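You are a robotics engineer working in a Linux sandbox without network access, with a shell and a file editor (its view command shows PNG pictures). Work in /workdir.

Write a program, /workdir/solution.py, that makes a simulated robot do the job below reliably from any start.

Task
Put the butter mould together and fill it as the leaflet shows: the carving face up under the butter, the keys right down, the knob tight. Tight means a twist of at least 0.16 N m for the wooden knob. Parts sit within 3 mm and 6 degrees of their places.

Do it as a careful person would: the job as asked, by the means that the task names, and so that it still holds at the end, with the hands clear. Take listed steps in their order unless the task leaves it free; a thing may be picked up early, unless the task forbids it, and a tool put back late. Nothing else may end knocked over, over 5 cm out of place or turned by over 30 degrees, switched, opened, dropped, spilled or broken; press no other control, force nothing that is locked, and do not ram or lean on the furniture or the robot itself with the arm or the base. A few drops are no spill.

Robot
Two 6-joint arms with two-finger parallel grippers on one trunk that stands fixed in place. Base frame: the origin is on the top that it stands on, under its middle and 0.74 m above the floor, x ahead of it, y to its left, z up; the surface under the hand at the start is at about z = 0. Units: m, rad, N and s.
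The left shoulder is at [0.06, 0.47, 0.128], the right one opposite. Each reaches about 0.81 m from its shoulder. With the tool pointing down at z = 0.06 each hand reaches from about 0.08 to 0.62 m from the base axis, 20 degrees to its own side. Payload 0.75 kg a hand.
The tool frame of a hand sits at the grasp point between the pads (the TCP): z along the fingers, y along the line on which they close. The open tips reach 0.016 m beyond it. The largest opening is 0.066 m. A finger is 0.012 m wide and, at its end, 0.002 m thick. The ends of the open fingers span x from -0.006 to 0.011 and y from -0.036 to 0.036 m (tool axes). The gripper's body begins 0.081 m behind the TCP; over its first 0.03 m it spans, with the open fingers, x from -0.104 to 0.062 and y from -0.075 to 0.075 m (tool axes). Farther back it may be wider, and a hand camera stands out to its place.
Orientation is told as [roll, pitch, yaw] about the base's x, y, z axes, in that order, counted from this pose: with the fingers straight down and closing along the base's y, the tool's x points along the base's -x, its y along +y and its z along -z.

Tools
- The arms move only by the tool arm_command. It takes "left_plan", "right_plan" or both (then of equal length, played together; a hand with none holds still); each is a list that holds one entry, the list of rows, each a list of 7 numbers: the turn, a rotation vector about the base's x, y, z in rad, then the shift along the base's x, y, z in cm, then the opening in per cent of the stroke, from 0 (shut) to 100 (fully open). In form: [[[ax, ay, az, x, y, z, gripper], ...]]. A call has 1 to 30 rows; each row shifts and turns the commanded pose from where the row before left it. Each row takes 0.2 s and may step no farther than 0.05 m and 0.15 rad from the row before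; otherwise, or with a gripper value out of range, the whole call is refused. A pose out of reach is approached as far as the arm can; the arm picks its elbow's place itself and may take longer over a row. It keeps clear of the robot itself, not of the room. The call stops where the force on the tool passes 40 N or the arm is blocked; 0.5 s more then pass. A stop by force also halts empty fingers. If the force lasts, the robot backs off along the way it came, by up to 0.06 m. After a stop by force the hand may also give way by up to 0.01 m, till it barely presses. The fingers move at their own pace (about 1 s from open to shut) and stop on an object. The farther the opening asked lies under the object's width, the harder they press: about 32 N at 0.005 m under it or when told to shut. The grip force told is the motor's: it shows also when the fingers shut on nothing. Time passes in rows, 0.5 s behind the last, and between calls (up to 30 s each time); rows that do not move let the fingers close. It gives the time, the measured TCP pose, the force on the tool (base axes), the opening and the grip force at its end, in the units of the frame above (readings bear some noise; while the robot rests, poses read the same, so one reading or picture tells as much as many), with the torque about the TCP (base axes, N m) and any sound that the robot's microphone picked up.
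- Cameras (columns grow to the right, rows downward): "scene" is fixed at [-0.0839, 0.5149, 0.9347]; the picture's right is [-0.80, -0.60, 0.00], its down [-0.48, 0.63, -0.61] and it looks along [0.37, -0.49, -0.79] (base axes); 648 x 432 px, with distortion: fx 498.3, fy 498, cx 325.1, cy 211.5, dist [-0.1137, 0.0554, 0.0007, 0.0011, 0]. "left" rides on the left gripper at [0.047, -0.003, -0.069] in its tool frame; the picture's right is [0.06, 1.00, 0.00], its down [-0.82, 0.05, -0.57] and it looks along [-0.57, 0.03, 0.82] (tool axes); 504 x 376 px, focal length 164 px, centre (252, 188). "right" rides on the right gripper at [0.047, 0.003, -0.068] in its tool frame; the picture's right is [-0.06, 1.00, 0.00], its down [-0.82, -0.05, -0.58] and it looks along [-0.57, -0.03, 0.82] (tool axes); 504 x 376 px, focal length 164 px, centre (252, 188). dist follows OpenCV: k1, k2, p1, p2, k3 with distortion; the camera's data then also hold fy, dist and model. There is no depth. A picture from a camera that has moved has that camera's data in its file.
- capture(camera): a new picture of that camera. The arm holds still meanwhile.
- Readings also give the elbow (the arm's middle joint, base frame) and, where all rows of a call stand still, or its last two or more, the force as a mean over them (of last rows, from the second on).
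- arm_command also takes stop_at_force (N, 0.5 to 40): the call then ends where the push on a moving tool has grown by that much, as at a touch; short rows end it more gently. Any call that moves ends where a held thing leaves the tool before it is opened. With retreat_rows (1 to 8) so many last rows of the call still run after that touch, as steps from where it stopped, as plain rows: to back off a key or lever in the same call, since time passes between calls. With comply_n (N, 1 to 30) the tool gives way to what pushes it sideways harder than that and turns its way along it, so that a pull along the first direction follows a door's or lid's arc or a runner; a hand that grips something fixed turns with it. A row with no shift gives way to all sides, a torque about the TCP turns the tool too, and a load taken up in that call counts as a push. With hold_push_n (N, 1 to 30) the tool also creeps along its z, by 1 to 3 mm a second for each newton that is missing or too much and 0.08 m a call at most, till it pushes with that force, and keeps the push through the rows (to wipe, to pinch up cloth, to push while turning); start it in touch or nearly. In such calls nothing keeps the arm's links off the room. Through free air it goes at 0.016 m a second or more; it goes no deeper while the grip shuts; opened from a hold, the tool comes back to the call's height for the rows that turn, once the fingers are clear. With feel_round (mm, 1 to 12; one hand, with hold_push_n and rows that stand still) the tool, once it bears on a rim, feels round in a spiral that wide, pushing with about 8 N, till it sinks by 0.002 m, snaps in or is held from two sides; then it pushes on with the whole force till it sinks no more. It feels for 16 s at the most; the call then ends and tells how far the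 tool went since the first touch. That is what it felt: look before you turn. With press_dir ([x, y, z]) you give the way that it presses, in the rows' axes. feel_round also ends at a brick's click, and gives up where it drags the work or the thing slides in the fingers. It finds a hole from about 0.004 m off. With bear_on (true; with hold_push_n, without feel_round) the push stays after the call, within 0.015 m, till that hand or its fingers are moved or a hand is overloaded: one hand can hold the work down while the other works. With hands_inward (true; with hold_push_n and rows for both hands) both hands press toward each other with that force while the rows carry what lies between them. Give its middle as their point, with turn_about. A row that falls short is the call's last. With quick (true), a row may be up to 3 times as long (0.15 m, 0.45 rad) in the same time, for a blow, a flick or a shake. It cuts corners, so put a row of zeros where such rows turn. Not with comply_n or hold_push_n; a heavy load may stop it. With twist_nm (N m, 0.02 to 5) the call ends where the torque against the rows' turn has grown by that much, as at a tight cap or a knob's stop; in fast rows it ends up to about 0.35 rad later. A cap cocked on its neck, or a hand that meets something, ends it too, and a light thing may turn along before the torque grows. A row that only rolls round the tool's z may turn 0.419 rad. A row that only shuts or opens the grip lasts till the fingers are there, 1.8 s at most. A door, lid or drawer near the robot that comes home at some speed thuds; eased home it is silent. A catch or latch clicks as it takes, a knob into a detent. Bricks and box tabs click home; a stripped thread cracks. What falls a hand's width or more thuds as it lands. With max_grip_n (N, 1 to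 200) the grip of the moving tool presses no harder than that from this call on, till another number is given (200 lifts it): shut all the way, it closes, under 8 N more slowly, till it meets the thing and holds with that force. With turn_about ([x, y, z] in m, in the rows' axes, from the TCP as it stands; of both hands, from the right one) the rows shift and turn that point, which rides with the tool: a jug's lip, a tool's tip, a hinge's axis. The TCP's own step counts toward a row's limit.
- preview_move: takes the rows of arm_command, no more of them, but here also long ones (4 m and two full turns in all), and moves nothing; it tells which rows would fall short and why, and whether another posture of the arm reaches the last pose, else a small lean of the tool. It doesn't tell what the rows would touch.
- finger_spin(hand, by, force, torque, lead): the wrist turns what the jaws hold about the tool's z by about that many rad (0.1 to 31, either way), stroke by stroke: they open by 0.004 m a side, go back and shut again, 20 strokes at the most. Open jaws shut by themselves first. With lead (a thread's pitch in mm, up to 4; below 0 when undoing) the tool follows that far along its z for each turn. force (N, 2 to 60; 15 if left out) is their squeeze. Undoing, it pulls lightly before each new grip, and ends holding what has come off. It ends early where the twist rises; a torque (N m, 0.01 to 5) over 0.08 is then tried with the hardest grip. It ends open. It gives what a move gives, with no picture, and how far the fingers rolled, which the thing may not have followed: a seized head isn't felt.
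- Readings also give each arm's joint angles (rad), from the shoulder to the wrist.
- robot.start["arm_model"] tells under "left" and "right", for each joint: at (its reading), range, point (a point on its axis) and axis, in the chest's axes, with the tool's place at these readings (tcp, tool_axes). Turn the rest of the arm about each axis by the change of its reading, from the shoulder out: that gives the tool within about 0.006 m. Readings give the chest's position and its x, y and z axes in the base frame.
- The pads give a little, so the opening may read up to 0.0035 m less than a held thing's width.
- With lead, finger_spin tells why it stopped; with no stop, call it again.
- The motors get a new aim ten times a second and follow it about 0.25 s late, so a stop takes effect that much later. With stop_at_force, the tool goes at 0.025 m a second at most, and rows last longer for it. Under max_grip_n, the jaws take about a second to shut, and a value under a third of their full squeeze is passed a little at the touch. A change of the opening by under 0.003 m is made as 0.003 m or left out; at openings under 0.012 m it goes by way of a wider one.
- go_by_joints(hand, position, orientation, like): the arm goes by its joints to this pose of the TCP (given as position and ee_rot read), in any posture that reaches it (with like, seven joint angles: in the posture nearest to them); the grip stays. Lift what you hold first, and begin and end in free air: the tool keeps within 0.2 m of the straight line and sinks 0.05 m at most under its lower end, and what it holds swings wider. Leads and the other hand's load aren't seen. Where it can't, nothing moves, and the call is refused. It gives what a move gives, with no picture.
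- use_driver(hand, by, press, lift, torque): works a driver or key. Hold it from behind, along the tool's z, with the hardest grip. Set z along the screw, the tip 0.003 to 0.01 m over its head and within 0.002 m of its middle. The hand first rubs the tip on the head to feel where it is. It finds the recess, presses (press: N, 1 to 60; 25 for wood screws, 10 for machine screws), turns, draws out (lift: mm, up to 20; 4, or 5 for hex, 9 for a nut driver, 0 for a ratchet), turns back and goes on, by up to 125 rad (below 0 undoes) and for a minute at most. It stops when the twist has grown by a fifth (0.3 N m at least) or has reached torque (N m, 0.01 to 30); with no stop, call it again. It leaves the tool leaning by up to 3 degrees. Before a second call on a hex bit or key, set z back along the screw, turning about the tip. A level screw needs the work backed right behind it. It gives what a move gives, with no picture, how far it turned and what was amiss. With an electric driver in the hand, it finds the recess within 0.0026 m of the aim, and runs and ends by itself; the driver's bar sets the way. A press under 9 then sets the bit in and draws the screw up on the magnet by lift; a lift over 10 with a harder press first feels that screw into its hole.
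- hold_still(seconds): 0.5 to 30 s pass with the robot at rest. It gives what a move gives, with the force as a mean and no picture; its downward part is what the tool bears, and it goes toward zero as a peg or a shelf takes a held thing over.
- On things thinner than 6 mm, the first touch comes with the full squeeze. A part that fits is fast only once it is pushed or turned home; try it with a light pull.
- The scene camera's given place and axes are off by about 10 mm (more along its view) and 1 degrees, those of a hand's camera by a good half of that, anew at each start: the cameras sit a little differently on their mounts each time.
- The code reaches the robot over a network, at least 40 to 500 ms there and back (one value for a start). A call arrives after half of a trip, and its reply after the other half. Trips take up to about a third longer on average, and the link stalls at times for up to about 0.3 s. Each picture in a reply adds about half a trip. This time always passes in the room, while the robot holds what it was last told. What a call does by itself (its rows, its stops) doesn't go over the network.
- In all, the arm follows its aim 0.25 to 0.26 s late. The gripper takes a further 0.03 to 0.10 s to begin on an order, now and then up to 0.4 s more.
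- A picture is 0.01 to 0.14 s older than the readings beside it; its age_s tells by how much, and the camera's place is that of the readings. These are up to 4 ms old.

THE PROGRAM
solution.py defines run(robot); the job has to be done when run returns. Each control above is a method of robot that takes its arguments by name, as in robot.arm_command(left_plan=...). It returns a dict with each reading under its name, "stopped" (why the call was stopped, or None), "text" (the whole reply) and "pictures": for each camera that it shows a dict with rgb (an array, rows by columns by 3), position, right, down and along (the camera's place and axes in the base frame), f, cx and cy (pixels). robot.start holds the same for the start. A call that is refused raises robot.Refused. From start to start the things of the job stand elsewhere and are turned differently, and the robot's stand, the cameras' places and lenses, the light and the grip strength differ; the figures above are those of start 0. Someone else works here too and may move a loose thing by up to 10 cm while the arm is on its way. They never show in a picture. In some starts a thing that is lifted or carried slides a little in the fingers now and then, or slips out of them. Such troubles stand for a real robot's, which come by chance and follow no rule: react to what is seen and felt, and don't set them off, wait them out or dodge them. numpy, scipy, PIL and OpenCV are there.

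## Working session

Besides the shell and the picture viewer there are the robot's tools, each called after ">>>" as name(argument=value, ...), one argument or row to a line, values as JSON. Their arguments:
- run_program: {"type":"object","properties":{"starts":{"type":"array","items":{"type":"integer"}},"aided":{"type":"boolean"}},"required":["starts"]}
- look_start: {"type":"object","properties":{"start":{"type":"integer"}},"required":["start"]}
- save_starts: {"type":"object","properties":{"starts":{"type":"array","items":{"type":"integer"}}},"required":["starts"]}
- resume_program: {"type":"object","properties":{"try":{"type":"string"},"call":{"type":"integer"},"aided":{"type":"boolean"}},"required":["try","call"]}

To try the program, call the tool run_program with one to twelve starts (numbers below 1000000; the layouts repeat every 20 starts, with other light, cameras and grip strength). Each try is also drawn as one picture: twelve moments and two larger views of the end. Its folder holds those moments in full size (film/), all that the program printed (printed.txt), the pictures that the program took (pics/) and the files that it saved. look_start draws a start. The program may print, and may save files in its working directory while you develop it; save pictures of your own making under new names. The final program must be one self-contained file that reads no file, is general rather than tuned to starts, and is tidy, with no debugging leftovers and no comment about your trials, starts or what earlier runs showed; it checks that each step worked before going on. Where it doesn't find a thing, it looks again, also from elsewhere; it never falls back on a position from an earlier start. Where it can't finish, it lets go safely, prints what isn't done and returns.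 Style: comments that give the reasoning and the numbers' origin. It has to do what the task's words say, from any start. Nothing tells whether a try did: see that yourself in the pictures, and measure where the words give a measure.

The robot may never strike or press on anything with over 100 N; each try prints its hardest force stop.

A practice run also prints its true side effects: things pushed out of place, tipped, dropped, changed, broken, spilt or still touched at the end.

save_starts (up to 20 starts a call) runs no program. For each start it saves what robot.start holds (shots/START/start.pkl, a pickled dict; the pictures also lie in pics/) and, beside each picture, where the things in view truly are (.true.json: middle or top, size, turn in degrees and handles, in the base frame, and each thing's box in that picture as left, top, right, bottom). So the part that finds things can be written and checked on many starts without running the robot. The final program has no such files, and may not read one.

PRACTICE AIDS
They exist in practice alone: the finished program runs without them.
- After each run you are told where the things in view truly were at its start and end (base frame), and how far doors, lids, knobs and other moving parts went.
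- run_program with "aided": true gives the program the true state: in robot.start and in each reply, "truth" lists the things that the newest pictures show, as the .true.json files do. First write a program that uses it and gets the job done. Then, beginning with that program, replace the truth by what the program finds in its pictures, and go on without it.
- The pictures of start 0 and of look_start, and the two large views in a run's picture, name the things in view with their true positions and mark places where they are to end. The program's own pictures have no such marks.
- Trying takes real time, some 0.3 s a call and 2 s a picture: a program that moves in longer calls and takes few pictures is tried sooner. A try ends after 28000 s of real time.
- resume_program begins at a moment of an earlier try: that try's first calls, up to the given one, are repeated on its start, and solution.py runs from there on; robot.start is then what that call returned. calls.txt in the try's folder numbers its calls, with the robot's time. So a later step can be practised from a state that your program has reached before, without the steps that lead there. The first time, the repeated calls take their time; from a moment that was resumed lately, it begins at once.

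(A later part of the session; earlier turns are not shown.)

```bash
cd /workdir; ls; ls dev; wc -l dev/g_*.py; cat dev/g_job.py
```

```text
all.txt
dev
old
pics
runs
shots
solution.py
start0
base0.py
build.py
c1.py
c2.py
ed.py
fm.py
fm2.py
fm3.py
g_bench.py
g_geom.py
g_hand.py
g_job.py
g_models.py
g_shape.py
g_vision.py
hb.py
holdset.py
hs.py
hv.py
lay.py
lg.py
lib.py
lk.py
mounts.pkl
mounts2.pkl
ms.py
replay.py
sb.py
sheet.py
show.py
t1.py
t10.py
t11.py
t12.py
t13.py
t14.py
t15.py
t16.py
t17.py
t18.py
t19.py
t2.py
t20.py
t21.py
t22.py
t23.py
t24.py
t25.py
t26.py
t27.py
t28.py
t29.py
t3.py
t30.py
t31.py
t4.py
t5.py
t6.py
t7.py
t8.py
t9.py
variants.txt
viewT.pkl
x_dev.py
x_exp.py
x_id.py
x_id2.py
x_knob.py
x_spin.py
x_survey.py
  377 dev/g_bench.py
  120 dev/g_geom.py
  258 dev/g_hand.py
  578 dev/g_job.py
   68 dev/g_models.py
  164 dev/g_shape.py
  229 dev/g_vision.py
 1794 total


# ---------------------------------------------------------------- handling the parts

class Grasp:
    """How a part is taken, across its x: the width there and the fingertips' height on it (mm).

    view gives a cost for the camera's pose in the part's frame; along lists places along the part's y,
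    turns the turns (degrees) after which the part looks the same.
    """

    def __init__(self, width, height, opening, view=None, along=(0,), turns=(0, 180), force=200, tip=TIP):
        self.width, self.height, self.opening = width * MM, height * MM, opening * MM
        self.view, self.along, self.turns, self.force, self.tip = view, along, turns, force, tip

    def pose(self, flip, tilt, along=0):
        R = rot(X * tilt) @ rot(Z * flip * np.pi / 2) @ DOWN
        return pose(Y * along * MM + Z * self.height - R @ self.tip, R)


def from_aside(camera):
    """From 55 mm to one side, the camera sees past a part to its foot."""
    return max(55 - abs(camera[1, 3]) / MM, 0) / 10


def with_an_end(camera):
    """Only an end shows where a side board is along its length; the picture spans 49 degrees up and down."""
    ends = apply(inv(camera), np.array([[0, -90, 62], [0, 90, 62]]) * MM)
    return max(np.arctan2(-ends[:, 1], ends[:, 2]).max() / DEG - 43, 0)


GRASPS = {END_BOARD: Grasp(56, 56, 66, from_aside),
          BLOCK: Grasp(54.6, 4, 66),
          SIDE_BOARD: Grasp(12, 45, 30, with_an_end, along=(-30, -20, -10, 10, 20, 30)),
          KEY: Grasp(19, 59, 36, from_aside, turns=[0]),
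          BUTTER: Grasp(52, 26, 66, from_aside, force=4.5),  # it dents from about 7 N on
          PRESSER: Grasp(22, 20, 40, from_aside),
          KNOB: Grasp(36, 22, 52, turns=range(0, 360, 30), tip=TIP * Z)}
TILTS = range(-45, 46, 5)
STANDOFF = 0.06
AWKWARD = 8  # a plan's cost; the usual ones are under 5
ORIGIN = np.zeros(3)


def back(T, distance):
    """The tool's pose T, drawn back along the fingers."""
    return T @ pose(-distance * Z)


def lifted(T, height):
    return shifted(T, height * MM * Z)


class Worker(Bench):
    """Takes parts and leads them into their places. Its goals are poses in the plinth's frame.

    The arm is soft, about 1.2 N for each mm by which it is held back, and the plinth slides at 3 to 4 N.
    Its force readings are far coarser than that, so a touch is told by how far the arm lags.
    """

    def __init__(self, robot):
        super().__init__(robot)
        self.trim = ORIGIN  # makes up for the way the arm misses its aim at present
        self.sources = {}  # where each part was taken from
        self.reviewed = True

    @property
    def held(self):
        return self.on_plinth(self.hand.load)

    # ------------------------------------------------------------ choosing a grasp

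    def strain(self, hand, poses, opening, body):
        """A cost for going through these poses of the tool: infinite if one is out of reach or not clear."""
        cost, q = 0.0, None
        for T in poses:
            q = hand.solve(T, q)
            if q is None or min(q[2], q[4]) < 0.25:
                return np.inf
            # A nearly straight elbow makes the arm imprecise, and the wrist should keep off its stops.
            spare = (hand.chain.range[:, 1] - np.abs(q))[[3, 5]].min()
            cost = max(cost, 20 * (0.75 - q[2]), 10 * (0.3 - spare))
        room = min(self.room(hand, T, opening, [*self.others(body), self.leaflet, TRUNK]) for T in poses)
        return cost + max(8 - room / MM, 0) / 3 if room > 0 else np.inf

    def best_route(self, hand, body, G, routes):
        """The cost of the route that is easiest with the grasp G, and that route."""
        def cost(route):
            poses = [self.plinth.T @ T @ G for T in route]
            return self.strain(hand, [*poses, back(poses[-1], 0.03)], GRASPS[body.shape].width + 8 * MM, body)
        return min(((cost(route), route) for route in routes), key=first)

    def plan(self, hand, body, routes, tilts):
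        """The best (cost, turn of the part's own axes, grasp) for taking it along one of the routes."""
        grasp, best, options = GRASPS[body.shape], (np.inf, None, None), []
        for flip, tilt, along in itertools.product((-1, 1), tilts, grasp.along):
            G = grasp.pose(flip, tilt * DEG, along)
            options.append(((tilt / 30) ** 2 + abs(along) / 30 + (grasp.view(G @ hand.mount) if grasp.view else 0), G))

        def taking(T):
            return self.strain(hand, [T, back(T, STANDOFF), lifted(T, 40)], grasp.opening, body)

        for cost, G in sorted(options, key=first):
            if cost < best[0]:
                here, turn = min((taking(body.T @ pose(yaw=t * DEG) @ G), t * DEG) for t in grasp.turns)
                if cost + here < best[0]:
                    best = min(best, (cost + here + self.best_route(hand, body, G, routes)[0], turn, G), key=first)
        return best

    def choose(self, shape, routes, hands, tilts):
        """The best plan for a part of this shape, with its hand and part. The first hand is preferred."""
        for hand in self.hands:
            if hand.load and hand.load.shape is shape:
                cost = self.best_route(hand, hand.load, hand.grasp, routes)[0]
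                return cost if hand in hands else np.inf, 0.0, hand.grasp, hand, hand.load
        loose = [b for b in self.bodies if b.shape is shape and b.seat is None]
        loose = [b for b in loose if b.carrier] or loose  # one that lies on the mould is in the way
        best = np.inf, None, None, None, None
        for hand in hands:
            if not hand.load and best[0] > AWKWARD:
                best = min(best, *[(*self.plan(hand, b, routes, tilts), hand, b) for b in loose], key=first)
        return best

    # ------------------------------------------------------------ taking

    def fetch(self, shape, routes, hands, tilts=TILTS, direct=False):
        """Has one of the hands take a part of this shape, unless it holds one. Returns the best route.

        If that is awkward, the part is first stood on the free table in front of the plinth, which both
        hands reach with ease. Keys and side boards would not stand safely there.
        """
        cost, turn, G, hand, body = self.choose(shape, routes, hands, tilts)
        if cost > AWKWARD and not direct and shape not in (KEY, SIDE_BOARD):
            spots = [place(x, y, -22, yaw * DEG)
                     for x in (-135, -165) for y in (0, -40, 40) for yaw in range(0, 360, 45)]
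            spots = [T for T in spots if all(clearance(Body(shape, self.plinth.T @ T), b) > 10 * MM
                                             for b in self.bodies if b.carrier not in self.hands)]
            self.set_down(self.fetch(shape, [[lifted(T, 40), T] for T in spots], self.hands, direct=True)[-1])
            return self.fetch(shape, routes, hands, tilts, direct=True)
        if hand is None:
            self.put_back()
            raise Trouble(f"there is no way to take the {NAMES[shape]}")
        if not hand.load:
            body.T = body.T @ pose(yaw=turn)
            self.pick(hand, body, G)
        self.use(hand)
        return self.best_route(hand, body, hand.grasp, routes)[1]

    def pick(self, hand, body, G):
        grasp = GRASPS[body.shape]
        self.use(hand)
        hand.opening = grasp.opening
        hand.sync()
        hand.travel(back(body.T @ G, STANDOFF), self.ceiling)
        self.check_loose(hand, body, spread([2, 2, 0.7], [0.5, 0.5, 2]))
        hand.move(back(body.T @ G, 0.025))
        self.check_loose(hand, body, spread([1, 1, 0.5], [0.3, 0.3, 1]))
        hand.move(body.T @ G, pace=0.005)
        if norm(gap(hand.T, body.T @ G)[:3]) > 7 * MM:
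            raise Trouble(f"the fingers do not get round the {body.name}")
        self.sources.setdefault(body, body.T)
        hand.take(body, grasp.force)
        # The pads give, so the opening reads up to 3.5 mm less than the width.
        if not -4.5 * MM < hand.width - grasp.width < 2.5 * MM:
            self.lose(hand.hand_off())
            raise Trouble(f"the fingers have not closed well on the {body.name}")
        body.score = 0.75
        self.lift()
        if body.shape is KEY:  # it shows better against the tray than against its dark holder
            hand.travel(shifted(hand.T, 0.04 * self.plinth.T[:3, 0]), self.ceiling, sink=False)
        self.look(hand)

    def lift(self):
        """Takes the load out of whatever it stands in."""
        hand, (x, y, z) = self.hand, self.held[:3, 3] / MM
        self.trim, hand.load.grounded, hand.load.fresh = ORIGIN, False, True
        if hand.load.shape is SIDE_BOARD and abs(x) < 75 and abs(y) < 30 and z < 50:
            self.bring(shifted(self.held, (np.sign(x) * 80 - x) * MM * X))  # off the tenons
        if hand.load.corners[:, 2].min() < self.ceiling and hand.solve(lifted(hand.T, 35), hand.q) is not None:
            hand.move(lifted(hand.T, 35), pace=0.006)

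    # ------------------------------------------------------------ leading in

    def bring(self, *poses, pace=0.004, point=ORIGIN):
        """Moves the load through these poses. Returns by how many mm its point falls short of the last."""
        self.hand.move(*[self.plinth.T @ shifted(T, self.trim) @ self.hand.grasp for T in poses], pace=pace)
        return (apply(poses[-1], point) - apply(self.held, point)) / MM

    def hover(self, where):
        """Carries the load over and comes down to the pose where(), checking on the way."""
        hand, self.trim = self.hand, ORIGIN
        hand.travel(self.plinth.T @ lifted(where(), 20) @ hand.grasp, self.ceiling, sink=False)
        self.watch(hand)
        for height in (20, 0):
            if (self.held - where())[2, 3] / MM > height * 1.7:
                self.bring(lifted(where(), height), pace=0.006)
                self.watch(hand)

    def feed(self, at, way, depths, point=ORIGIN, give=3.0):
        """Leads the load along way to at(depth), depth by depth, till it lags by give (mm) or rides up."""
        for depth in depths:
            miss = self.bring(at(depth), pace=0.0025, point=point)
            if miss @ way > give or miss[2] < -give - 1:
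                break

    def enter(self, at, way, across, point=ORIGIN, needed=2.0, proof=lambda: True):
        """Pecks at an opening till the load's point is seen to be so many mm in, and proof() agrees.

        at(depth) gives the load's pose that deep in the opening, which it enters along way. Openings
        leave 0.5 to 1 mm to each side, and arm and pictures are each good to about 0.5 mm. So the steps
        of the run-up trim the aim, and later pecks try beside it, along the axes in across.
        """
        spots = sorted(itertools.product(range(-3, 4), repeat=len(across)), key=norm)[:13]
        for spot in [spots[0], *spots]:
            aside = 0.9 * MM * np.dot(spot, across)
            self.bring(shifted(at(-7), aside))
            for depth in (-4.5, -2):
                miss = self.bring(shifted(at(depth), aside), pace=0.0025, point=point)
                if self.hand.load.grounded:  # it is aimed too low on purpose
                    miss[2] = min(miss[2] + 2, 0)
                self.trim = np.clip(self.trim + 0.6 * (miss - (miss @ way) * way) * MM, -4 * MM, 4 * MM)
            self.feed(lambda d: shifted(at(d), aside), way, np.arange(0.5, needed + 4, 1.75), point)
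            self.watch(self.hand)
            if (apply(self.held, point) - apply(at(0), point)) @ way > needed * MM and proof():
                self.trim = self.trim + aside
                return
            # Straight back first: moving aside while it touches would make it pivot.
            self.hand.move(shifted(self.hand.T, self.plinth.T[:3, :3] @ way * -6 * MM), pace=0.004)
        raise Trouble(f"the {self.hand.load.name} does not go in")

    def settle(self, T, press, slack):
        """Lowers the load to T and aims press mm farther. It must get to within slack mm, and drops the rest."""
        height = (self.held - T)[2, 3] / MM
        depths = np.linspace(-height, press, int(abs(height + press) / 4) + 2)[1:]
        self.feed(lambda depth: lifted(T, -depth), -Z, depths, give=max(press + 2, 4))
        self.watch(self.hand)
        if (self.held - T)[2, 3] > slack * MM:
            raise Trouble(f"the {self.hand.load.name} does not go right down")

    # ------------------------------------------------------------ letting go

    def release(self, seat, play=10 * MM):
        hand = self.hand
        hand.relax()
        body = hand.hand_off(self.plinth)
        body.seat = body.local = seat
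        hand.grip(hand.width + play)
        hand.move(back(hand.T, 0.035))
        self.review([self.watch(hand)], body)

    def movable(self, body):
        """Whether a seated part could be knocked out of its place, since the next part does not hold it yet."""
        lock = {END_BOARD: SIDE_BOARD, BLOCK: SIDE_BOARD, SIDE_BOARD: KEY, PRESSER: KNOB}.get(body.shape)
        return lock is not None and all(clearance(body, other) > 3 * MM for other in self.seated(lock))

    def review(self, views=(), newest=None):
        """Checks the newest part of the mould and the movable ones, from more sides if one looks doubtful."""
        hand = max(self.hands, key=lambda h: (not h.load, h is self.hand))
        views = [*views, *self.inspect(hand)]
        parts = [b for b in self.seated() if b is newest or self.movable(b)]
        doubtful = [b for b in parts if accord(views, [b], self.others(b)) < MATCH]
        if doubtful:
            views += self.inspect(hand, (-90, 90))
        for body in parts:
            if body is newest or body in doubtful:
                self.confirm(views, body)
        self.reviewed = True

    def set_down(self, T):
        """Stands the load at T, off the mould."""
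        hand = self.hand
        self.hover(lambda: lifted(T, 8))
        self.feed(lambda depth: lifted(T, -depth), -Z, (-4, 0, 3))
        self.look(hand)
        hand.relax()
        body = hand.hand_off()
        hand.grip(GRASPS[body.shape].opening)
        hand.move(back(hand.T, 0.045))
        self.check_loose(hand, body, spread([1, 1, 0.5], [0.3, 0.3, 1]))

    def put_back(self):
        """Returns whatever the hands hold to where it was taken from."""
        for hand in sorted(self.hands, key=lambda h: h is not self.hand):
            if hand.load:
                self.use(hand)
                self.set_down(inv(self.plinth.T) @ self.sources[hand.load])

    def recover(self):
        """Gets the hand clear after a step has failed, and finds out whether it still has its load."""
        hand, self.reviewed = self.hand, not self.seated()
        if hand.load:
            try:
                hand.grip(0)
            except Trouble:
                self.lose(hand.hand_off())
        if hand.load:
            self.lift()
        else:
            hand.grip(max(hand.width + 10 * MM, hand.opening))
            if apply(hand.T, TIP)[2] < self.ceiling and hand.solve(back(hand.T, 0.035), hand.q) is not None:
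                hand.move(back(hand.T, 0.035))
        hand.sync()


# ---------------------------------------------------------------- the leaflet's steps

PITCH = 1.25  # mm, of the stud's thread: the knob sinks 1.05 mm in a stroke of 5.3 rad
TURN = 5.2  # a stroke, with the last joint's zero in its middle; that joint's stops are at 3.05
UPRIGHT = GRASPS[KNOB].pose(1, 0)
RIM = 62  # mm, the mould's height above the plinth


class Job(Worker):
    def __init__(self, robot):
        super().__init__(robot)
        self.steps = [*[(END_BOARD, place(0, end * SLOT_Y, -8), self.set_end_board) for end in (-1, 1)],
                      (BLOCK, place(0, 0, 0), self.lay_block),
                      *[(SIDE_BOARD, place(side * 34, 0, 0), self.slide_side_board) for side in (1, -1)],
                      *[(KEY, place(side * 49.5, end * SLOT_Y, 8, np.arccos(side)), self.drive_key)
                        for end in (1, -1) for side in (1, -1)],
                      (BUTTER, place(0, 0, 12), self.put_butter),
                      (PRESSER, place(0, 0, 50), self.lay_presser),
                      (KNOB, place(0, 0, 82), self.screw_knob)]
        self.stud = None  # the knob's pose at the foot of the stud, turned as when a stroke begins

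    def due(self):
        return [step for step in self.steps if all(body.seat is not step[1] for body in self.bodies)]

    def advance(self):
        """Does the next thing that is due. Tells whether there was one."""
        if not self.mapped:
            self.survey()
        elif self.lost:
            self.search(self.lost[0])
        elif not self.reviewed:
            self.review()
        elif self.due():
            _, seat, step = self.due()[0]
            step(seat)
        else:
            return False
        return True

    def set_end_board(self, seat):
        self.fetch(END_BOARD, [[lifted(seat, 25), seat]], self.hands)
        self.hover(lambda: lifted(seat, 17))
        self.enter(lambda depth: lifted(seat, 8 - depth), -Z, [X, Y])
        self.settle(seat, 3, 3)
        self.release(seat)

    def lay_block(self, seat):
        """Tilted, the block has 4 mm to spare between the end boards; most goes to the end that passes a rim."""
        def tilted(angle, height, toward_low_end=0):
            middle = place(0, -np.sign(angle) * toward_low_end, height + 49.4 * abs(np.sin(angle * DEG)) + 6)
            return middle @ pose(R=rot(X * angle * DEG)) @ pose(-6 * MM * Z)

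        routes = [[tilted(a, 68, -3), tilted(a, 31, 1), tilted(a, 4, 0.7), tilted(a / 2, 3), seat] for a in (-22, 22)]
        route = self.fetch(BLOCK, routes, self.hands)
        self.hover(lambda: route[0])
        for T in route[1:4]:
            if norm(self.bring(T, pace=0.005)) > 5:
                raise Trouble("the carved block does not pass between the end boards")
            self.watch(self.hand)
        self.bring(lifted(seat, 2.5))
        self.settle(seat, 1, 4)
        self.release(seat)

    def slide_side_board(self, seat):
        """Led in askew, the board takes one tenon first; that end board then yields as it seeks the other.

        It is kept lightly pressed onto the plinth: if it rides 1 mm high, it prises up the end boards.
        """
        side, low = np.sign(seat[0, 3]), -1.5
        way = -side * X
        self.fetch(SIDE_BOARD, [[place(side * 82, 0, 30), place(side * 82, 0, 0), seat]], self.hands)
        hand = self.hand
        camera = seat @ hand.grasp @ hand.mount
        ends = sorted(self.seated(END_BOARD), key=lambda b: abs((b.seat - camera)[1, 3]))
        mortises = [end.seat[1, 3] * Y for end in ends]

        def facing(lead, depths, height=low):
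            """The board's pose so many mm onto each tenon, and in line with the lead one."""
            tips = [apply(self.on_plinth(end), np.array([side * 64, 0, 40]) * MM) + depth * MM * way
                    for end, depth in zip(ends, depths)]
            yaw = -(tips[0] - tips[1])[0] / (mortises[0] - mortises[1])[1]
            return place(*tips[lead][:2] / MM, height, yaw) @ pose(-6 * MM * way - mortises[lead])

        self.hover(lambda: facing(0, (-8, -16), 8))
        self.ground(facing(0, (-8, -16)))
        self.enter(lambda depth: facing(0, (depth, depth - 8)), way, [Y], mortises[0])
        self.enter(lambda depth: facing(1, (7.5 + depth / 3, depth)), way, [Y], mortises[1])
        self.trim = self.trim * X
        hand.grip(0, max_grip_n=10)  # in a light grip the board stays level by itself
        for attempt in range(5):
            self.ground(self.held)
            depth = (self.held - seat)[:3, 3] @ way / MM
            depths = np.linspace(depth, 2, int(abs(depth) / 3) + 2)[1:]
            self.feed(lambda d: lifted(shifted(seat, d * MM * way), low), way, depths, give=3)
            self.watch(hand)
            if (seat - self.held)[:3, 3] @ way < (1 + 0.3 * attempt) * MM:
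                return self.release(seat)
            # Let go for a moment, the boards drop back from wherever they have jammed.
            slid = apply(hand.grasp, TIP)[2] - GRASPS[SIDE_BOARD].height
            hand.relax()
            board = hand.hand_off(self.plinth)
            hand.grip(hand.width + 8 * MM)
            hand.move(shifted(hand.T, -slid * Z))
            hand.take(board, 10)
        raise Trouble("the side board does not slide home")

    def ground(self, T):
        """Presses the load onto the plinth at T: it turns level in the fingers, and its height is known."""
        def flat(T, height):
            return place(*T[:2, 3] / MM, height, yaw_of(T))

        self.bring(flat(T, -4))
        self.hand.load.T, self.hand.load.grounded = self.plinth.T @ flat(self.held, 0), True
        self.watch(self.hand)

    def drive_key(self, seat):
        """The key's flat side goes to the board; its tapered end lets it start 1 mm farther out."""
        self.fetch(KEY, [[lifted(seat, 45) @ pose(5 * MM * X), seat]], self.hands[::-1])
        board = min(self.seated(END_BOARD), key=lambda b: abs((b.seat - seat)[1, 3]))

        def in_slot(depth):
            slot = np.array([np.sign(seat[0, 3]) * 50.5, 0, 50 - depth]) * MM
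            return pose(apply(self.on_plinth(board), slot), seat[:3, :3])

        self.hover(lambda: in_slot(-9) @ pose(4 * MM * X))
        # Seen end on, the key's depth is uncertain by 3 mm. It rubs in its slot, so it gets about 8 N.
        self.enter(in_slot, -Z, [Y], needed=4.5)
        self.settle(in_slot(34), 7, 6)
        self.release(seat)

    def lead_into_mould(self, shape, half, wall, T):
        """Puts one end of a part in, clear of the wall, then moves it up to that wall and lowers the other.

        half is half its length, wall how far out that end is aimed (mm; the wall is at 50), T its goal.
        """
        def tipped(end, y, z, angle):
            return place(0, end * y, z) @ pose(R=rot(-end * angle * DEG * X)) @ pose(-end * half * MM * Y)

        routes = {end: [tipped(end, 44, RIM + 25, 8), tipped(end, 44, RIM - 6, 8), T] for end in (-1, 1)}
        end = 1 if self.fetch(shape, list(routes.values()), self.hands[::-1]) is routes[1] else -1
        self.hover(lambda: tipped(end, 44, RIM + 9, 8))
        self.enter(lambda depth: tipped(end, 44, RIM - depth, 8), -Z, [X], end * half * MM * Y)
        self.bring(tipped(end, wall, RIM - 6, 8), tipped(end, wall, RIM - 8, 0), pace=0.002)
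        self.watch(self.hand)
        if apply(self.held, np.outer([-half, half], MM * Y))[:, 2].max() > place(0, 0, RIM - 3)[2, 3]:
            raise Trouble(f"an end of the {NAMES[shape]} has caught on the rim")

    def put_butter(self, seat):
        """There is no room for the fingers in the mould, so the butter slides down the last 29 mm alone."""
        low = lifted(seat, 29)
        self.lead_into_mould(BUTTER, 48, 50.5, low)
        self.settle(low, 0, 7)
        self.release(seat, 6 * MM)

    def lay_presser(self, seat):
        self.lead_into_mould(PRESSER, 49, 51.5, seat)
        self.settle(seat, 1.5, 4)
        self.release(seat)

    def on_stud(self, height, turn=0.0):
        """The knob's pose so many mm above its seat, after this much of a stroke."""
        return lifted(self.stud, height - PITCH * turn / (2 * np.pi)) @ pose(yaw=-turn)

    def around(self, height, turn=0.0):
        return self.plinth.T @ self.on_stud(height, turn) @ UPRIGHT

    def stroke(self, height, *turns):
        self.hand.move(*[self.around(height, turn) for turn in np.linspace(*turns, 5)[1:]], pace=0.014)

    def screw_knob(self, seat):
        """The wrist turns the knob, so a hand must stand upright over the stud: the nearer one."""
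        hand = max(self.hands, key=lambda h: h.sign * self.plinth.T[1, 3])
        knob, grasp = next(b for b in self.bodies if b.shape is KNOB), GRASPS[KNOB]
        routes = [[lifted(seat, z) @ pose(yaw=yaw * DEG) for z in (28, 8)] for yaw in range(0, 360, 30)]
        above = self.best_route(hand, knob, UPRIGHT, routes)[1][0]
        yaw = yaw_of(above) + TURN / 2 - hand.sign * hand.reach(self.plinth.T @ above @ UPRIGHT)[5]
        # The presser has 1 mm of play; a fit beyond that has taken the mould's rim for its edge.
        aside = np.clip(self.on_plinth(self.seated(PRESSER)[0])[:3, 3] * [1, 1, 0], -MM, MM)
        self.stud = shifted(seat, aside) @ pose(yaw=yaw)
        if knob.seat is None:
            self.fetch(KNOB, routes, [hand], [0])
            # The knob is round, so it may count as turned any way in the fingers.
            knob.local = knob.local @ pose(yaw=-yaw_of(UPRIGHT @ knob.local))
            self.hover(lambda: self.on_stud(21))
            # The stud is 11.3 mm long, and the knob slides down to 7 mm before the thread takes.
            self.enter(lambda depth: self.on_stud(11.3 - depth), -Z, [X, Y], needed=2.0, proof=self.takes_thread)
            hand.hand_off(self.plinth)
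            knob.seat = knob.local = self.on_stud(7, TURN)
            hand.grip(grasp.opening)
            self.stroke(6, TURN, 0)
        else:
            self.use(hand)
            hand.opening = grasp.opening
            hand.travel(self.around(40), self.ceiling)
        for _ in range(12):
            self.watch(hand)
            height = (knob.local - seat)[2, 3] / MM
            hand.move(self.around(height))
            # A light grip slips at about 0.15 N m, should the knob get to its seat early.
            hand.grip(0, max_grip_n=12 if height > 1.5 else 30)
            if hand.width < grasp.width - 5 * MM:
                self.lose(knob)
                raise Trouble("the knob is not on the stud")
            if height > 1.5:
                self.stroke(height - 0.5, 0, TURN)
            elif self.tighten(height - 0.5):
                knob.seat = knob.local = seat
                hand.grip(grasp.opening)
                hand.move(back(hand.T, 0.035))
                return self.review([self.watch(hand)], knob)
            knob.seat = knob.local = self.on_stud(max(height, 1), TURN)
            hand.grip(grasp.opening)
            self.stroke(height - 1, TURN, 0)
        raise Trouble("the knob does not get tight")

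    def takes_thread(self):
        """Gives the held knob a stroke, and tells by its height whether the thread has taken.

        It then is 6 mm above its seat. On the stud's top it gets to 9 mm, as the butter gives under the push.
        """
        hand = self.hand
        if norm((self.held - self.stud)[:2, 3]) > 3 * MM:
            return False
        height = 6.5 + (hand.grasp - UPRIGHT)[2, 3] / MM
        self.stroke(height, 0, TURN)
        self.watch(hand)
        if (self.held - self.stud)[2, 3] < 7.7 * MM:
            return True
        self.stroke(height + 1, TURN, -0.3)
        return False

    def tighten(self, height):
        """Turns the knob step by step through one stroke, and tells whether it has got tight.

        On its seat the knob takes 0.7 N m more for each rad. The reading includes 0.04 N m of friction
        in the wrist and has as much noise, so three readings must show 0.26 N m on average.
        """
        turn, twists = 0.0, [0.0] * 3
        while turn < TURN - 0.2:
            turn += 0.2 if twists[-1] < 0.12 else 0.04
            self.hand.move(self.around(height, turn), pace=0.005)
            twists.append(self.hand.twist)
            # A weak grip may slip sooner, and a little less is still tight.
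            if np.mean(twists[-3:]) > 0.26 or (len(twists) > 15 and np.mean(twists[-15:]) > 0.21):
                return True
        return False

    def leave(self):
        """Puts back whatever is still held, and takes both hands away."""
        with contextlib.suppress(Trouble):
            self.put_back()
        for hand in sorted(self.hands, key=lambda h: h is not self.hand):
            with contextlib.suppress(Trouble):
                self.park(hand)


def run(robot):
    job = Job(robot)
    # Each new try begins with backing off and looking; so many leave room for slips and moved parts.
    for tries in range(20):
        try:
            if tries:
                job.recover()
            while job.advance():
                pass
            break
        except Trouble as trouble:
            print(f"Trouble: {trouble}.")
    else:
        with contextlib.suppress(Trouble):
            job.recover()
    job.leave()
    missing = [NAMES[shape] for shape, _, _ in job.due()]
    print(f"Not done: {', '.join(missing)}." if missing else "The mould is together and filled, and the knob is tight.")
```

```bash
cd /workdir; cat dev/g_bench.py
```

```text
# ---------------------------------------------------------------- where everything is

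STANDING = spread([4, 4, 0.01], [0.01, 0.01, 3])  # a thing that stands flat at a known height
LYING = spread([5, 5, 3], [1.5, 1.5, 5])  # a loose thing, which may also rest on a tray's edge
# How far the parts of the mould may be from their seats.
SEATED = spread([0.5, 0.5, 0.2], [1, 0.7, 1])
PLAY = {BUTTER: spread([1.5, 1.5, 0.5], [0.5, 0.5, 2]), PRESSER: spread([0.6, 0.6, 0.5], [0.5, 0.5, 1]),
        KNOB: spread([1, 1, 2], [0.3, 0.3, 0.01])}
MATCH = 0.5  # right fits have a support of 0.6 to 0.9, wrong ones under 0.4
TRAY_TOP, PLINTH_TOP = 10 * MM, 22 * MM
# From these places a hand sees the plinth (the first two) and all of its own tray: how far ahead of
# the plinth and to the hand's own side of it, how high, and the tool's yaw and lean toward the middle.
OUTLOOKS = [(-0.02, 0.09, 0.21, 0, 20), (0, 0.10, 0.19, -90, 10), (0.025, 0.28, 0.19, -90, 0),
            (-0.065, 0.25, 0.20, 0, 0), (0.055, 0.23, 0.19, 0, 5), (0, 0.19, 0.19, 90, 10),
            (0.065, 0.42, 0.19, 0, 0), (0.025, 0.46, 0.19, -90, 0), (-0.065, 0.44, 0.20, 0, 0)]
MIDDLE = np.array([0.33, 0, 0])  # of the space that both arms reach


def place(x, y, z, yaw=0.0):
    """A pose in the plinth's frame: mm from the middle of its top."""
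    return pose(np.array([x, y, z]) * MM + PLINTH_TOP * Z, yaw=yaw)


def accord(views, bodies, hiding):
    """Like support, but where little is to be seen, nothing speaks against the bodies."""
    sure = matches(views, bodies, hiding)
    return float((sure.sum() + 0.7 * 20) / (len(sure) + 20))


class Bench:
    """The things on the table, and the hands whose cameras keep track of them."""

    def __init__(self, robot):
        self.left, self.right = self.hands = Hand(robot, "left"), Hand(robot, "right")
        self.hand = self.left  # the one at work
        self.bodies, self.lost = [], []  # the things whose places are known, and the others
        self.surveys, self.mapped = 0, False

    def add(self, shape, T, name):
        self.bodies.append(Body(shape, T, name))
        return self.bodies[-1]

    def lose(self, body):
        body.ride(None)
        body.seat = None
        self.bodies.remove(body)
        self.lost.append(body)

    def others(self, *bodies):
        return [b for b in self.bodies if b not in bodies]

    def seated(self, *shapes):
        return [b for b in self.bodies if b.seat is not None and (b.shape in shapes or not shapes)]

    def on_plinth(self, body):
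        return inv(self.plinth.T) @ body.T

    # ------------------------------------------------------------ getting about

    @property
    def ceiling(self):
        """How high things swing over the table: 25 mm above all that stands there."""
        tops = [b.corners[:, 2].max() for b in self.bodies if b.carrier not in self.hands]
        return max(tops + [0.085]) + 0.025

    def park(self, hand):
        if not hand.parked:
            self.hand = hand
            hand.travel(pose([0.26, hand.sign * 0.47, 0.22], DOWN), self.ceiling)
            hand.parked = True

    def use(self, hand):
        """One arm works at a time, while the other waits out of its way."""
        self.park(self.right if hand is self.left else self.left)
        self.hand = hand

    def overlook(self, hand, point, distance, yaw=0.0):
        """Points the hand down at the point, leaning no more than its reach needs. Tells if it can."""
        axis = np.cross(unit((point - hand.chain.point[0]) * [1, 1, 0]), Z)
        for lean in range(0, 50, 5):
            R = rot(axis * lean * DEG) @ rot(Z * yaw) @ DOWN
            T = pose(point - distance * R[:, 2], R)
            q = hand.solve(T)
            if q is not None and q[2] > 0.7 and self.room(hand, T, STROKE, [self.leaflet, TRUNK]) > 0.01:
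                self.use(hand)
                hand.opening = hand.opening if hand.load else STROKE
                hand.travel(T, self.ceiling, sink=False)
                return True
        return False

    @staticmethod
    def room(hand, T, opening, bodies):
        """How far the gripper at T stays from the table and these bodies."""
        gripper = [*hand.fingers(T, opening), Body(PALM, T)]
        return min(min(a.corners[:, 2].min(), *[clearance(a, b) for b in bodies]) for a in gripper)

    def glance(self, hand, centre, outlook):
        ahead, aside, height, yaw, lean = outlook
        R = rot(X * -hand.sign * lean * DEG) @ rot(Z * hand.sign * yaw * DEG) @ DOWN
        self.use(hand)
        hand.opening = STROKE
        hand.travel(pose([centre[0] + ahead, centre[1] + hand.sign * aside, height], R), self.ceiling)
        return hand.capture()

    # ------------------------------------------------------------ mapping the table

    def register(self, hand, view, unsure=(), start=None):
        """Finds the view's true pose from the things that it shows, and lets the hand learn from it."""
        known = self.others(*unsure, hand.load)
        expected = hand.expect(view)[1]
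        told, sigma = view.T, np.sqrt(np.diag(expected))
        reach = min(3 + 2.5 * view.f * (sigma[3:].max() + sigma[:3].max() / 0.2), 24)
        if start is None:
            guesses = scatter(told, expected, 5 * (reach > 12))
            view.score, doubt = best_fit(view, expected, [view], known, reach, unsure, guesses)
        else:
            doubt = fit([view], known, {view: expected}, 4, unsure, {view: start})[view]
            view.score = support([view], known, unsure)
        if view.score < MATCH:
            view.T = told
            return False
        hand.learn(view, doubt)
        return True

    def find(self, shape, views, centre, radius, yaws, rests, doubt=LYING):
        """The best match for a shape that runs into no known thing: its support and its pose."""
        best = 0.0, pose(centre)
        for rest in rests:
            for T in likely_poses(shape, views, centre, radius, rest, yaws, 3, self.bodies):
                body = Body(shape, T)
                fit(views, [body], {body: doubt}, 5, self.bodies)
                if all(clearance(body, other) > -4 * MM for other in self.bodies):
                    best = max(best, (support(views, [body], self.bodies), body.T), key=first)
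            if best[0] > 0.7:
                break
        return best

    def locate(self, body, views, centre, radius):
        """Takes a lost part back among the known things if these views show it."""
        views = [v for v in views if v.score >= MATCH]
        if views:
            yaws = [0.0] if body.shape is KNOB else np.arange(-90, 90, 4) * DEG
            rests = [pose(z * Z) for z in (TRAY_TOP, 0, PLINTH_TOP)]
            body.score, T = self.find(body.shape, views, centre, radius, yaws, rests)
            if body.score >= MATCH:
                body.T = T
                self.lost.remove(body)
                self.bodies.append(body)
        return body in self.bodies

    def spot_plinth(self, hand, view):
        """First fixes, made while the camera may lean 6 degrees more than told; the best comes first.

        Each has its support, the plinth's pose, the view, and the view's pose in the plinth's frame.
        """
        expected = hand.expect(view)[1]
        told, fixes, yaws = view.T, [], np.arange(-15, 16, 3) * DEG
        for roll, pitch in np.ndindex(3, 3):
            view.T = leaning = nudged(told, np.array([0, 0, 0, roll - 1, pitch - 1, 0]) * 4 * DEG)
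            body = Body(PLINTH, likely_poses(PLINTH, [view], MIDDLE, 0.2, pose(), yaws, 1)[0])
            view.T = told
            fit([view], [body], {view: expected, body: STANDING * 10 ** 2}, 12, guess={view: leaning})
            seen_from = inv(body.T) @ view.T
            if all(norm(gap(seen_from, other[3])[:3]) > 3 * MM for other in fixes):
                fixes.append((support([view], [body], few=60), body.T, view, seen_from))
        return sorted(fixes, key=lambda fix: -fix[0])

    def calibrate(self, hand, views, fixes):
        """Lets the hand learn from the fix that suits all views best: one may take a tray for the plinth."""
        before, tries = (hand.errors, hand.doubt), []
        for _, _, spotted_in, seen_from in fixes:
            hand.errors, hand.doubt = before[0], before[1].copy()
            self.register(hand, spotted_in, start=self.plinth.T @ seen_from)
            for view in views:
                self.register(hand, view)
            tries.append((support(views, self.bodies), hand.errors, hand.doubt))
        hand.errors, hand.doubt = max(tries, key=first)[1:]

    def survey(self):
        """Finds the plinth roughly, then has each hand look over its half of the table."""
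        self.bodies, self.lost = [], []
        aside = [0, 0.03, -0.03][self.surveys % 3] * (X + Y)  # a new survey looks from elsewhere
        self.surveys += 1
        for hand in self.hands:
            hand.forget()
            hand.sync()
            self.park(hand)
        for scout, outlook in itertools.product(self.hands, OUTLOOKS[:3]):
            score, T = self.spot_plinth(scout, self.glance(scout, MIDDLE + aside, outlook))[0][:2]
            if score > 0.57:
                break
        else:
            raise Trouble("the plinth was not found")
        self.map_table({hand: [self.glance(hand, T[:3, 3] + aside / 2, outlook) for outlook in OUTLOOKS]
                        for hand in sorted(self.hands, key=lambda h: h is not scout)})

    def map_table(self, views):
        fixes = {}
        for hand in self.hands:
            hand.find_mount(views[hand])
            for view in views[hand]:
                hand.mask(view)
            fixes[hand] = [fix for view in views[hand][:3] for fix in self.spot_plinth(hand, view)[:2]]
        first_doubt = {hand: hand.doubt.copy() for hand in self.hands}
        best = max(fixes[self.left] + fixes[self.right], key=first)
        self.plinth = self.add(PLINTH, best[1], "plinth")
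        for hand in self.hands:
            self.calibrate(hand, views[hand][:5], fixes[hand])
        trays = {}
        for hand, shape in zip(self.hands, (MOULD_TRAY, BUTTER_TRAY)):
            good = [v for v in views[hand][:5] if self.register(hand, v)]
            yaws = yaw_of(self.plinth.T) + np.arange(-10, 11) * DEG
            score, T = self.find(shape, good, apply(self.plinth.T, hand.sign * 0.3 * Y), 0.1, yaws, [pose()], STANDING)
            if score < 0.4:
                raise Trouble(f"the {hand.side} tray was not found")
            trays[hand] = self.add(shape, T, "tray")
        for hand, shape, spots in ((self.left, SIDE_BOARD, RAILS), (self.right, KEY, HOLDERS)):
            for spot in spots:
                self.add(shape, trays[hand].T @ pose(np.r_[spot, 10] * MM), NAMES[shape])
        self.adjust(views)
        for hand, shapes in zip(self.hands, ((END_BOARD, END_BOARD, BLOCK), (BUTTER, PRESSER, KNOB))):
            for shape in shapes:
                self.lost.append(Body(shape, trays[hand].T, NAMES[shape]))
                self.locate(self.lost[-1], views[hand], trays[hand].T[:3, 3], 0.26)
            # The same pictures serve again, so what they have taught must not count twice.
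            hand.doubt = first_doubt[hand]
        good = self.adjust(views)
        if len(good) < len(OUTLOOKS) * 1.5:
            raise Trouble("the pictures of the table do not agree")
        for body in self.bodies:
            body.score = support(good, [body], self.others(body))
        self.leaflet = Body(LEAFLET, self.plinth.T @ pose(0.2 * X), "leaflet")
        fit(good, [self.leaflet], {self.leaflet: spread([10, 20, 0.01], [0.01, 0.01, 2])}, 16, self.bodies)
        self.mapped = True

    def adjust(self, views):
        """Fits all views and things together, and returns the views that match."""
        good = [view for hand in self.hands for view in views[hand] if self.register(hand, view)]
        free = {**{v: spread(1, 0.3) for v in good}, **{b: STANDING for b in self.others(self.plinth)}}
        fit(good, self.bodies, free, 4)
        return good

    def search(self, body):
        """Looks for a lost part: round the place where it last was, then all over the table."""
        last = body.T[:3, 3] * [1, 1, 0]
        hands = sorted((h for h in self.hands if not h.load), key=lambda h: norm(last - h.chain.point[0]))
        views = [self.look(h) for h in hands[:1] for yaw in (0, -90, 90) if self.overlook(h, last, 0.18, yaw * DEG)]
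        if self.locate(body, views, last, 0.13):
            return
        for hand in hands:
            views = [self.glance(hand, self.plinth.T[:3, 3], outlook) for outlook in OUTLOOKS]
            for view in views:
                self.register(hand, view)
            if self.locate(body, views, apply(self.plinth.T, hand.sign * 0.27 * Y), 0.3):
                return
        raise Trouble(f"the {body.name} was not found")

    # ------------------------------------------------------------ keeping track

    def look(self, hand, unsure=()):
        """Takes a picture and updates the poses of the hand and its load; the unsure bodies may have moved."""
        view = hand.capture()
        hand.mask(view, hand.load)
        self.register(hand, view, unsure)
        hand.trust(view)
        if hand.load:
            self.check_hold(hand, view)
            hand.mask(view, hand.load)
        return view

    def check_hold(self, hand, view):
        """Finds how the load lies in the fingers. A picture tells little along its line of sight, so the
        load is given only the freedom that it has: it shifts as it is taken, slides down as it is
        carried, and pivots about the fingertips at a touch.
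        """
        load, mould = hand.load, self.seated()
        held, tips = load.T, apply(hand.T, TIP)
        axes = np.c_[held[:3, 0], np.cross(Z, held[:3, 0]), Z]
        hand.mask(view)
        behind, sure = evidence([view], [self.plinth, *mould], self.others(load, self.plinth, *mould))

        def judge(*scene):
            """The load cannot hide a clear edge of the mould, nor lie beside the fingers."""
            own, hidden = matches(*scene), np.maximum(2 * sure[load.hides(view.T[:3, 3], behind)] - 1, 0)
            return (own.sum() - hidden.sum()) / (len(own) + 10) - (load.depth(tips[None])[0] < -2 * MM)

        def attempt(shift, turn, slides=(), pivots=()):
            if load.shape is KNOB:  # its outline is the same however it leans
                turn, pivots = 0.01, ()
            guesses = [shifted(held, -z * MM * Z) for z in slides]
            guesses += [pose(tips, rot(axes[:, 0] * a * DEG)) @ pose(-tips) @ held for a in pivots]
            load.T, doubt = held, spread(shift, turn, axes, tips - held[:3, 3])
            return best_fit(load, doubt, [view], [load], 6, mould, guesses, judge)[0], load.T

        before = judge([view], [load], mould)
        if load.grounded:
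            score, T = attempt([0.4, 0.7, 0.01], [0.01, 0.01, 0.7])
        elif load.fresh:
            score, T = attempt([0.4, 1, 2], [2, 0.5, 0.5], (4, 8))
        elif min(clearance(load, body) for body in (self.plinth, *mould)) < 3 * MM:
            score, T = attempt([0.1, 0.15, 2], [2, 0.15, 0.15], [-4], (-8, -4, 4, 8))
        else:
            score, T = attempt([0.1, 0.15, 3], [0.3, 0.15, 0.15], (4, 8))
        if score < min(load.score - 0.12, 0.55) and not load.grounded:
            wide = attempt([0.1, 2, 4], [5, 0.15, 0.15], (-4, 12, 16), range(-36, 37, 8))
            if wide[0] > score + 0.15:
                score, T = wide
        # What the picture does not show would wander if every fit were taken.
        load.score, load.T = (score, T) if score > before + 0.02 else (before, held)
        load.fresh = False

    def check_loose(self, hand, body, doubt):
        """Looks at a part that lies loose, and gives it up for lost if it is not as it was."""
        view, others = self.look(hand, [body]), self.others(body)
        usual, body.score = body.score, best_fit(body, doubt, [view], [body], 6, others)[0]
        if body.score < min(0.65 * usual, 0.55):
            self.lose(body)
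            raise Trouble(f"the {body.name} is not where it was")

    def watch(self, hand):
        """A look at the mould. Its parts have some play, and a push may have slid all of it."""
        parts = self.seated()
        view = self.look(hand)
        mould = [self.plinth, *(b for b in parts if b.shape in (END_BOARD, SIDE_BOARD))]
        rest = self.others(*mould, hand.load)
        before, score = self.plinth.T, accord([view], mould, rest)
        if score < MATCH:
            doubt = STANDING * 2 ** 2
            if best_fit(self.plinth, doubt, [view], mould, 8, rest, scatter(before, doubt, 12))[0] < score + 0.1:
                self.plinth.T = before
        last = {b: b.T for b in parts}
        for body in parts:
            body.local = body.seat
        free = {view: spread(0.7, 0.2), self.plinth: spread([1, 1, 0.01], [0.01, 0.01, 0.3]),
                **{b: PLAY.get(b.shape, SEATED) for b in parts}}
        fit([view], self.others(hand.load), free, 4, guess=last)
        hand.trust(view)
        view.ride(self.plinth)  # so that it still suits the mould after later fits
        self.plinth.score = accord([view], mould, rest)
        if self.plinth.score < 0.35:
            raise Trouble("the mould is not as it was")
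        return view

    def inspect(self, hand, yaws=(0,)):
        """Looks at the mould from above; at a yaw of 0 its length lies across the picture."""
        above = (self.plinth.T @ place(-5, 0, 80))[:3, 3]
        return [self.watch(hand) for yaw in yaws if self.overlook(hand, above, 0.06, yaw * DEG)]

    def confirm(self, views, body):
        """Checks that a part is in its seat: if it looks doubtful, whether another pose suits better."""
        others, home = self.others(body), self.plinth.T @ body.seat
        body.score = accord(views, [body], others)
        if body.score > 0.65:
            return
        probe, mould = Body(body.shape, body.T), [b for b in self.seated() if b is not body]
        overlap = {b: min(clearance(body, b), 0) - 2 * MM for b in others}

        def tally(*_):
            """Counts for the whole mould, since the part hides some of it. A third of all points match by chance."""
            if any(clearance(probe, b) < overlap[b] for b in others):
                return -np.inf
            return (matches(views, [probe, *mould], self.others(body, *mould)) - 0.5).sum()

        seated, count = tally(), len(matches(views, [body], others))
        doubt = spread([4, 4, 6], [12, 4, 4], home[:3, :3], home[:3, :3] @ body.shape.centre)
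        guesses = [shifted(T, 8 * MM * Z) for T in scatter(home, doubt, 16)]
        gain = best_fit(probe, doubt, views, [probe], 6, others, guesses, tally)[0] - seated
        off = norm(apply(probe.T, body.shape.centre) - apply(home, body.shape.centre))
        score = support(views, [probe], others)
        if gain > 0.1 * count + 6 and off > 3.5 * MM and score >= MATCH:
            body.T, body.seat, body.score = probe.T, None, score
            raise Trouble(f"the {body.name} is not in its seat")
        if body.score < 0.4:
            self.lose(body)
            raise Trouble(f"the {body.name} is not to be seen in the mould")
```

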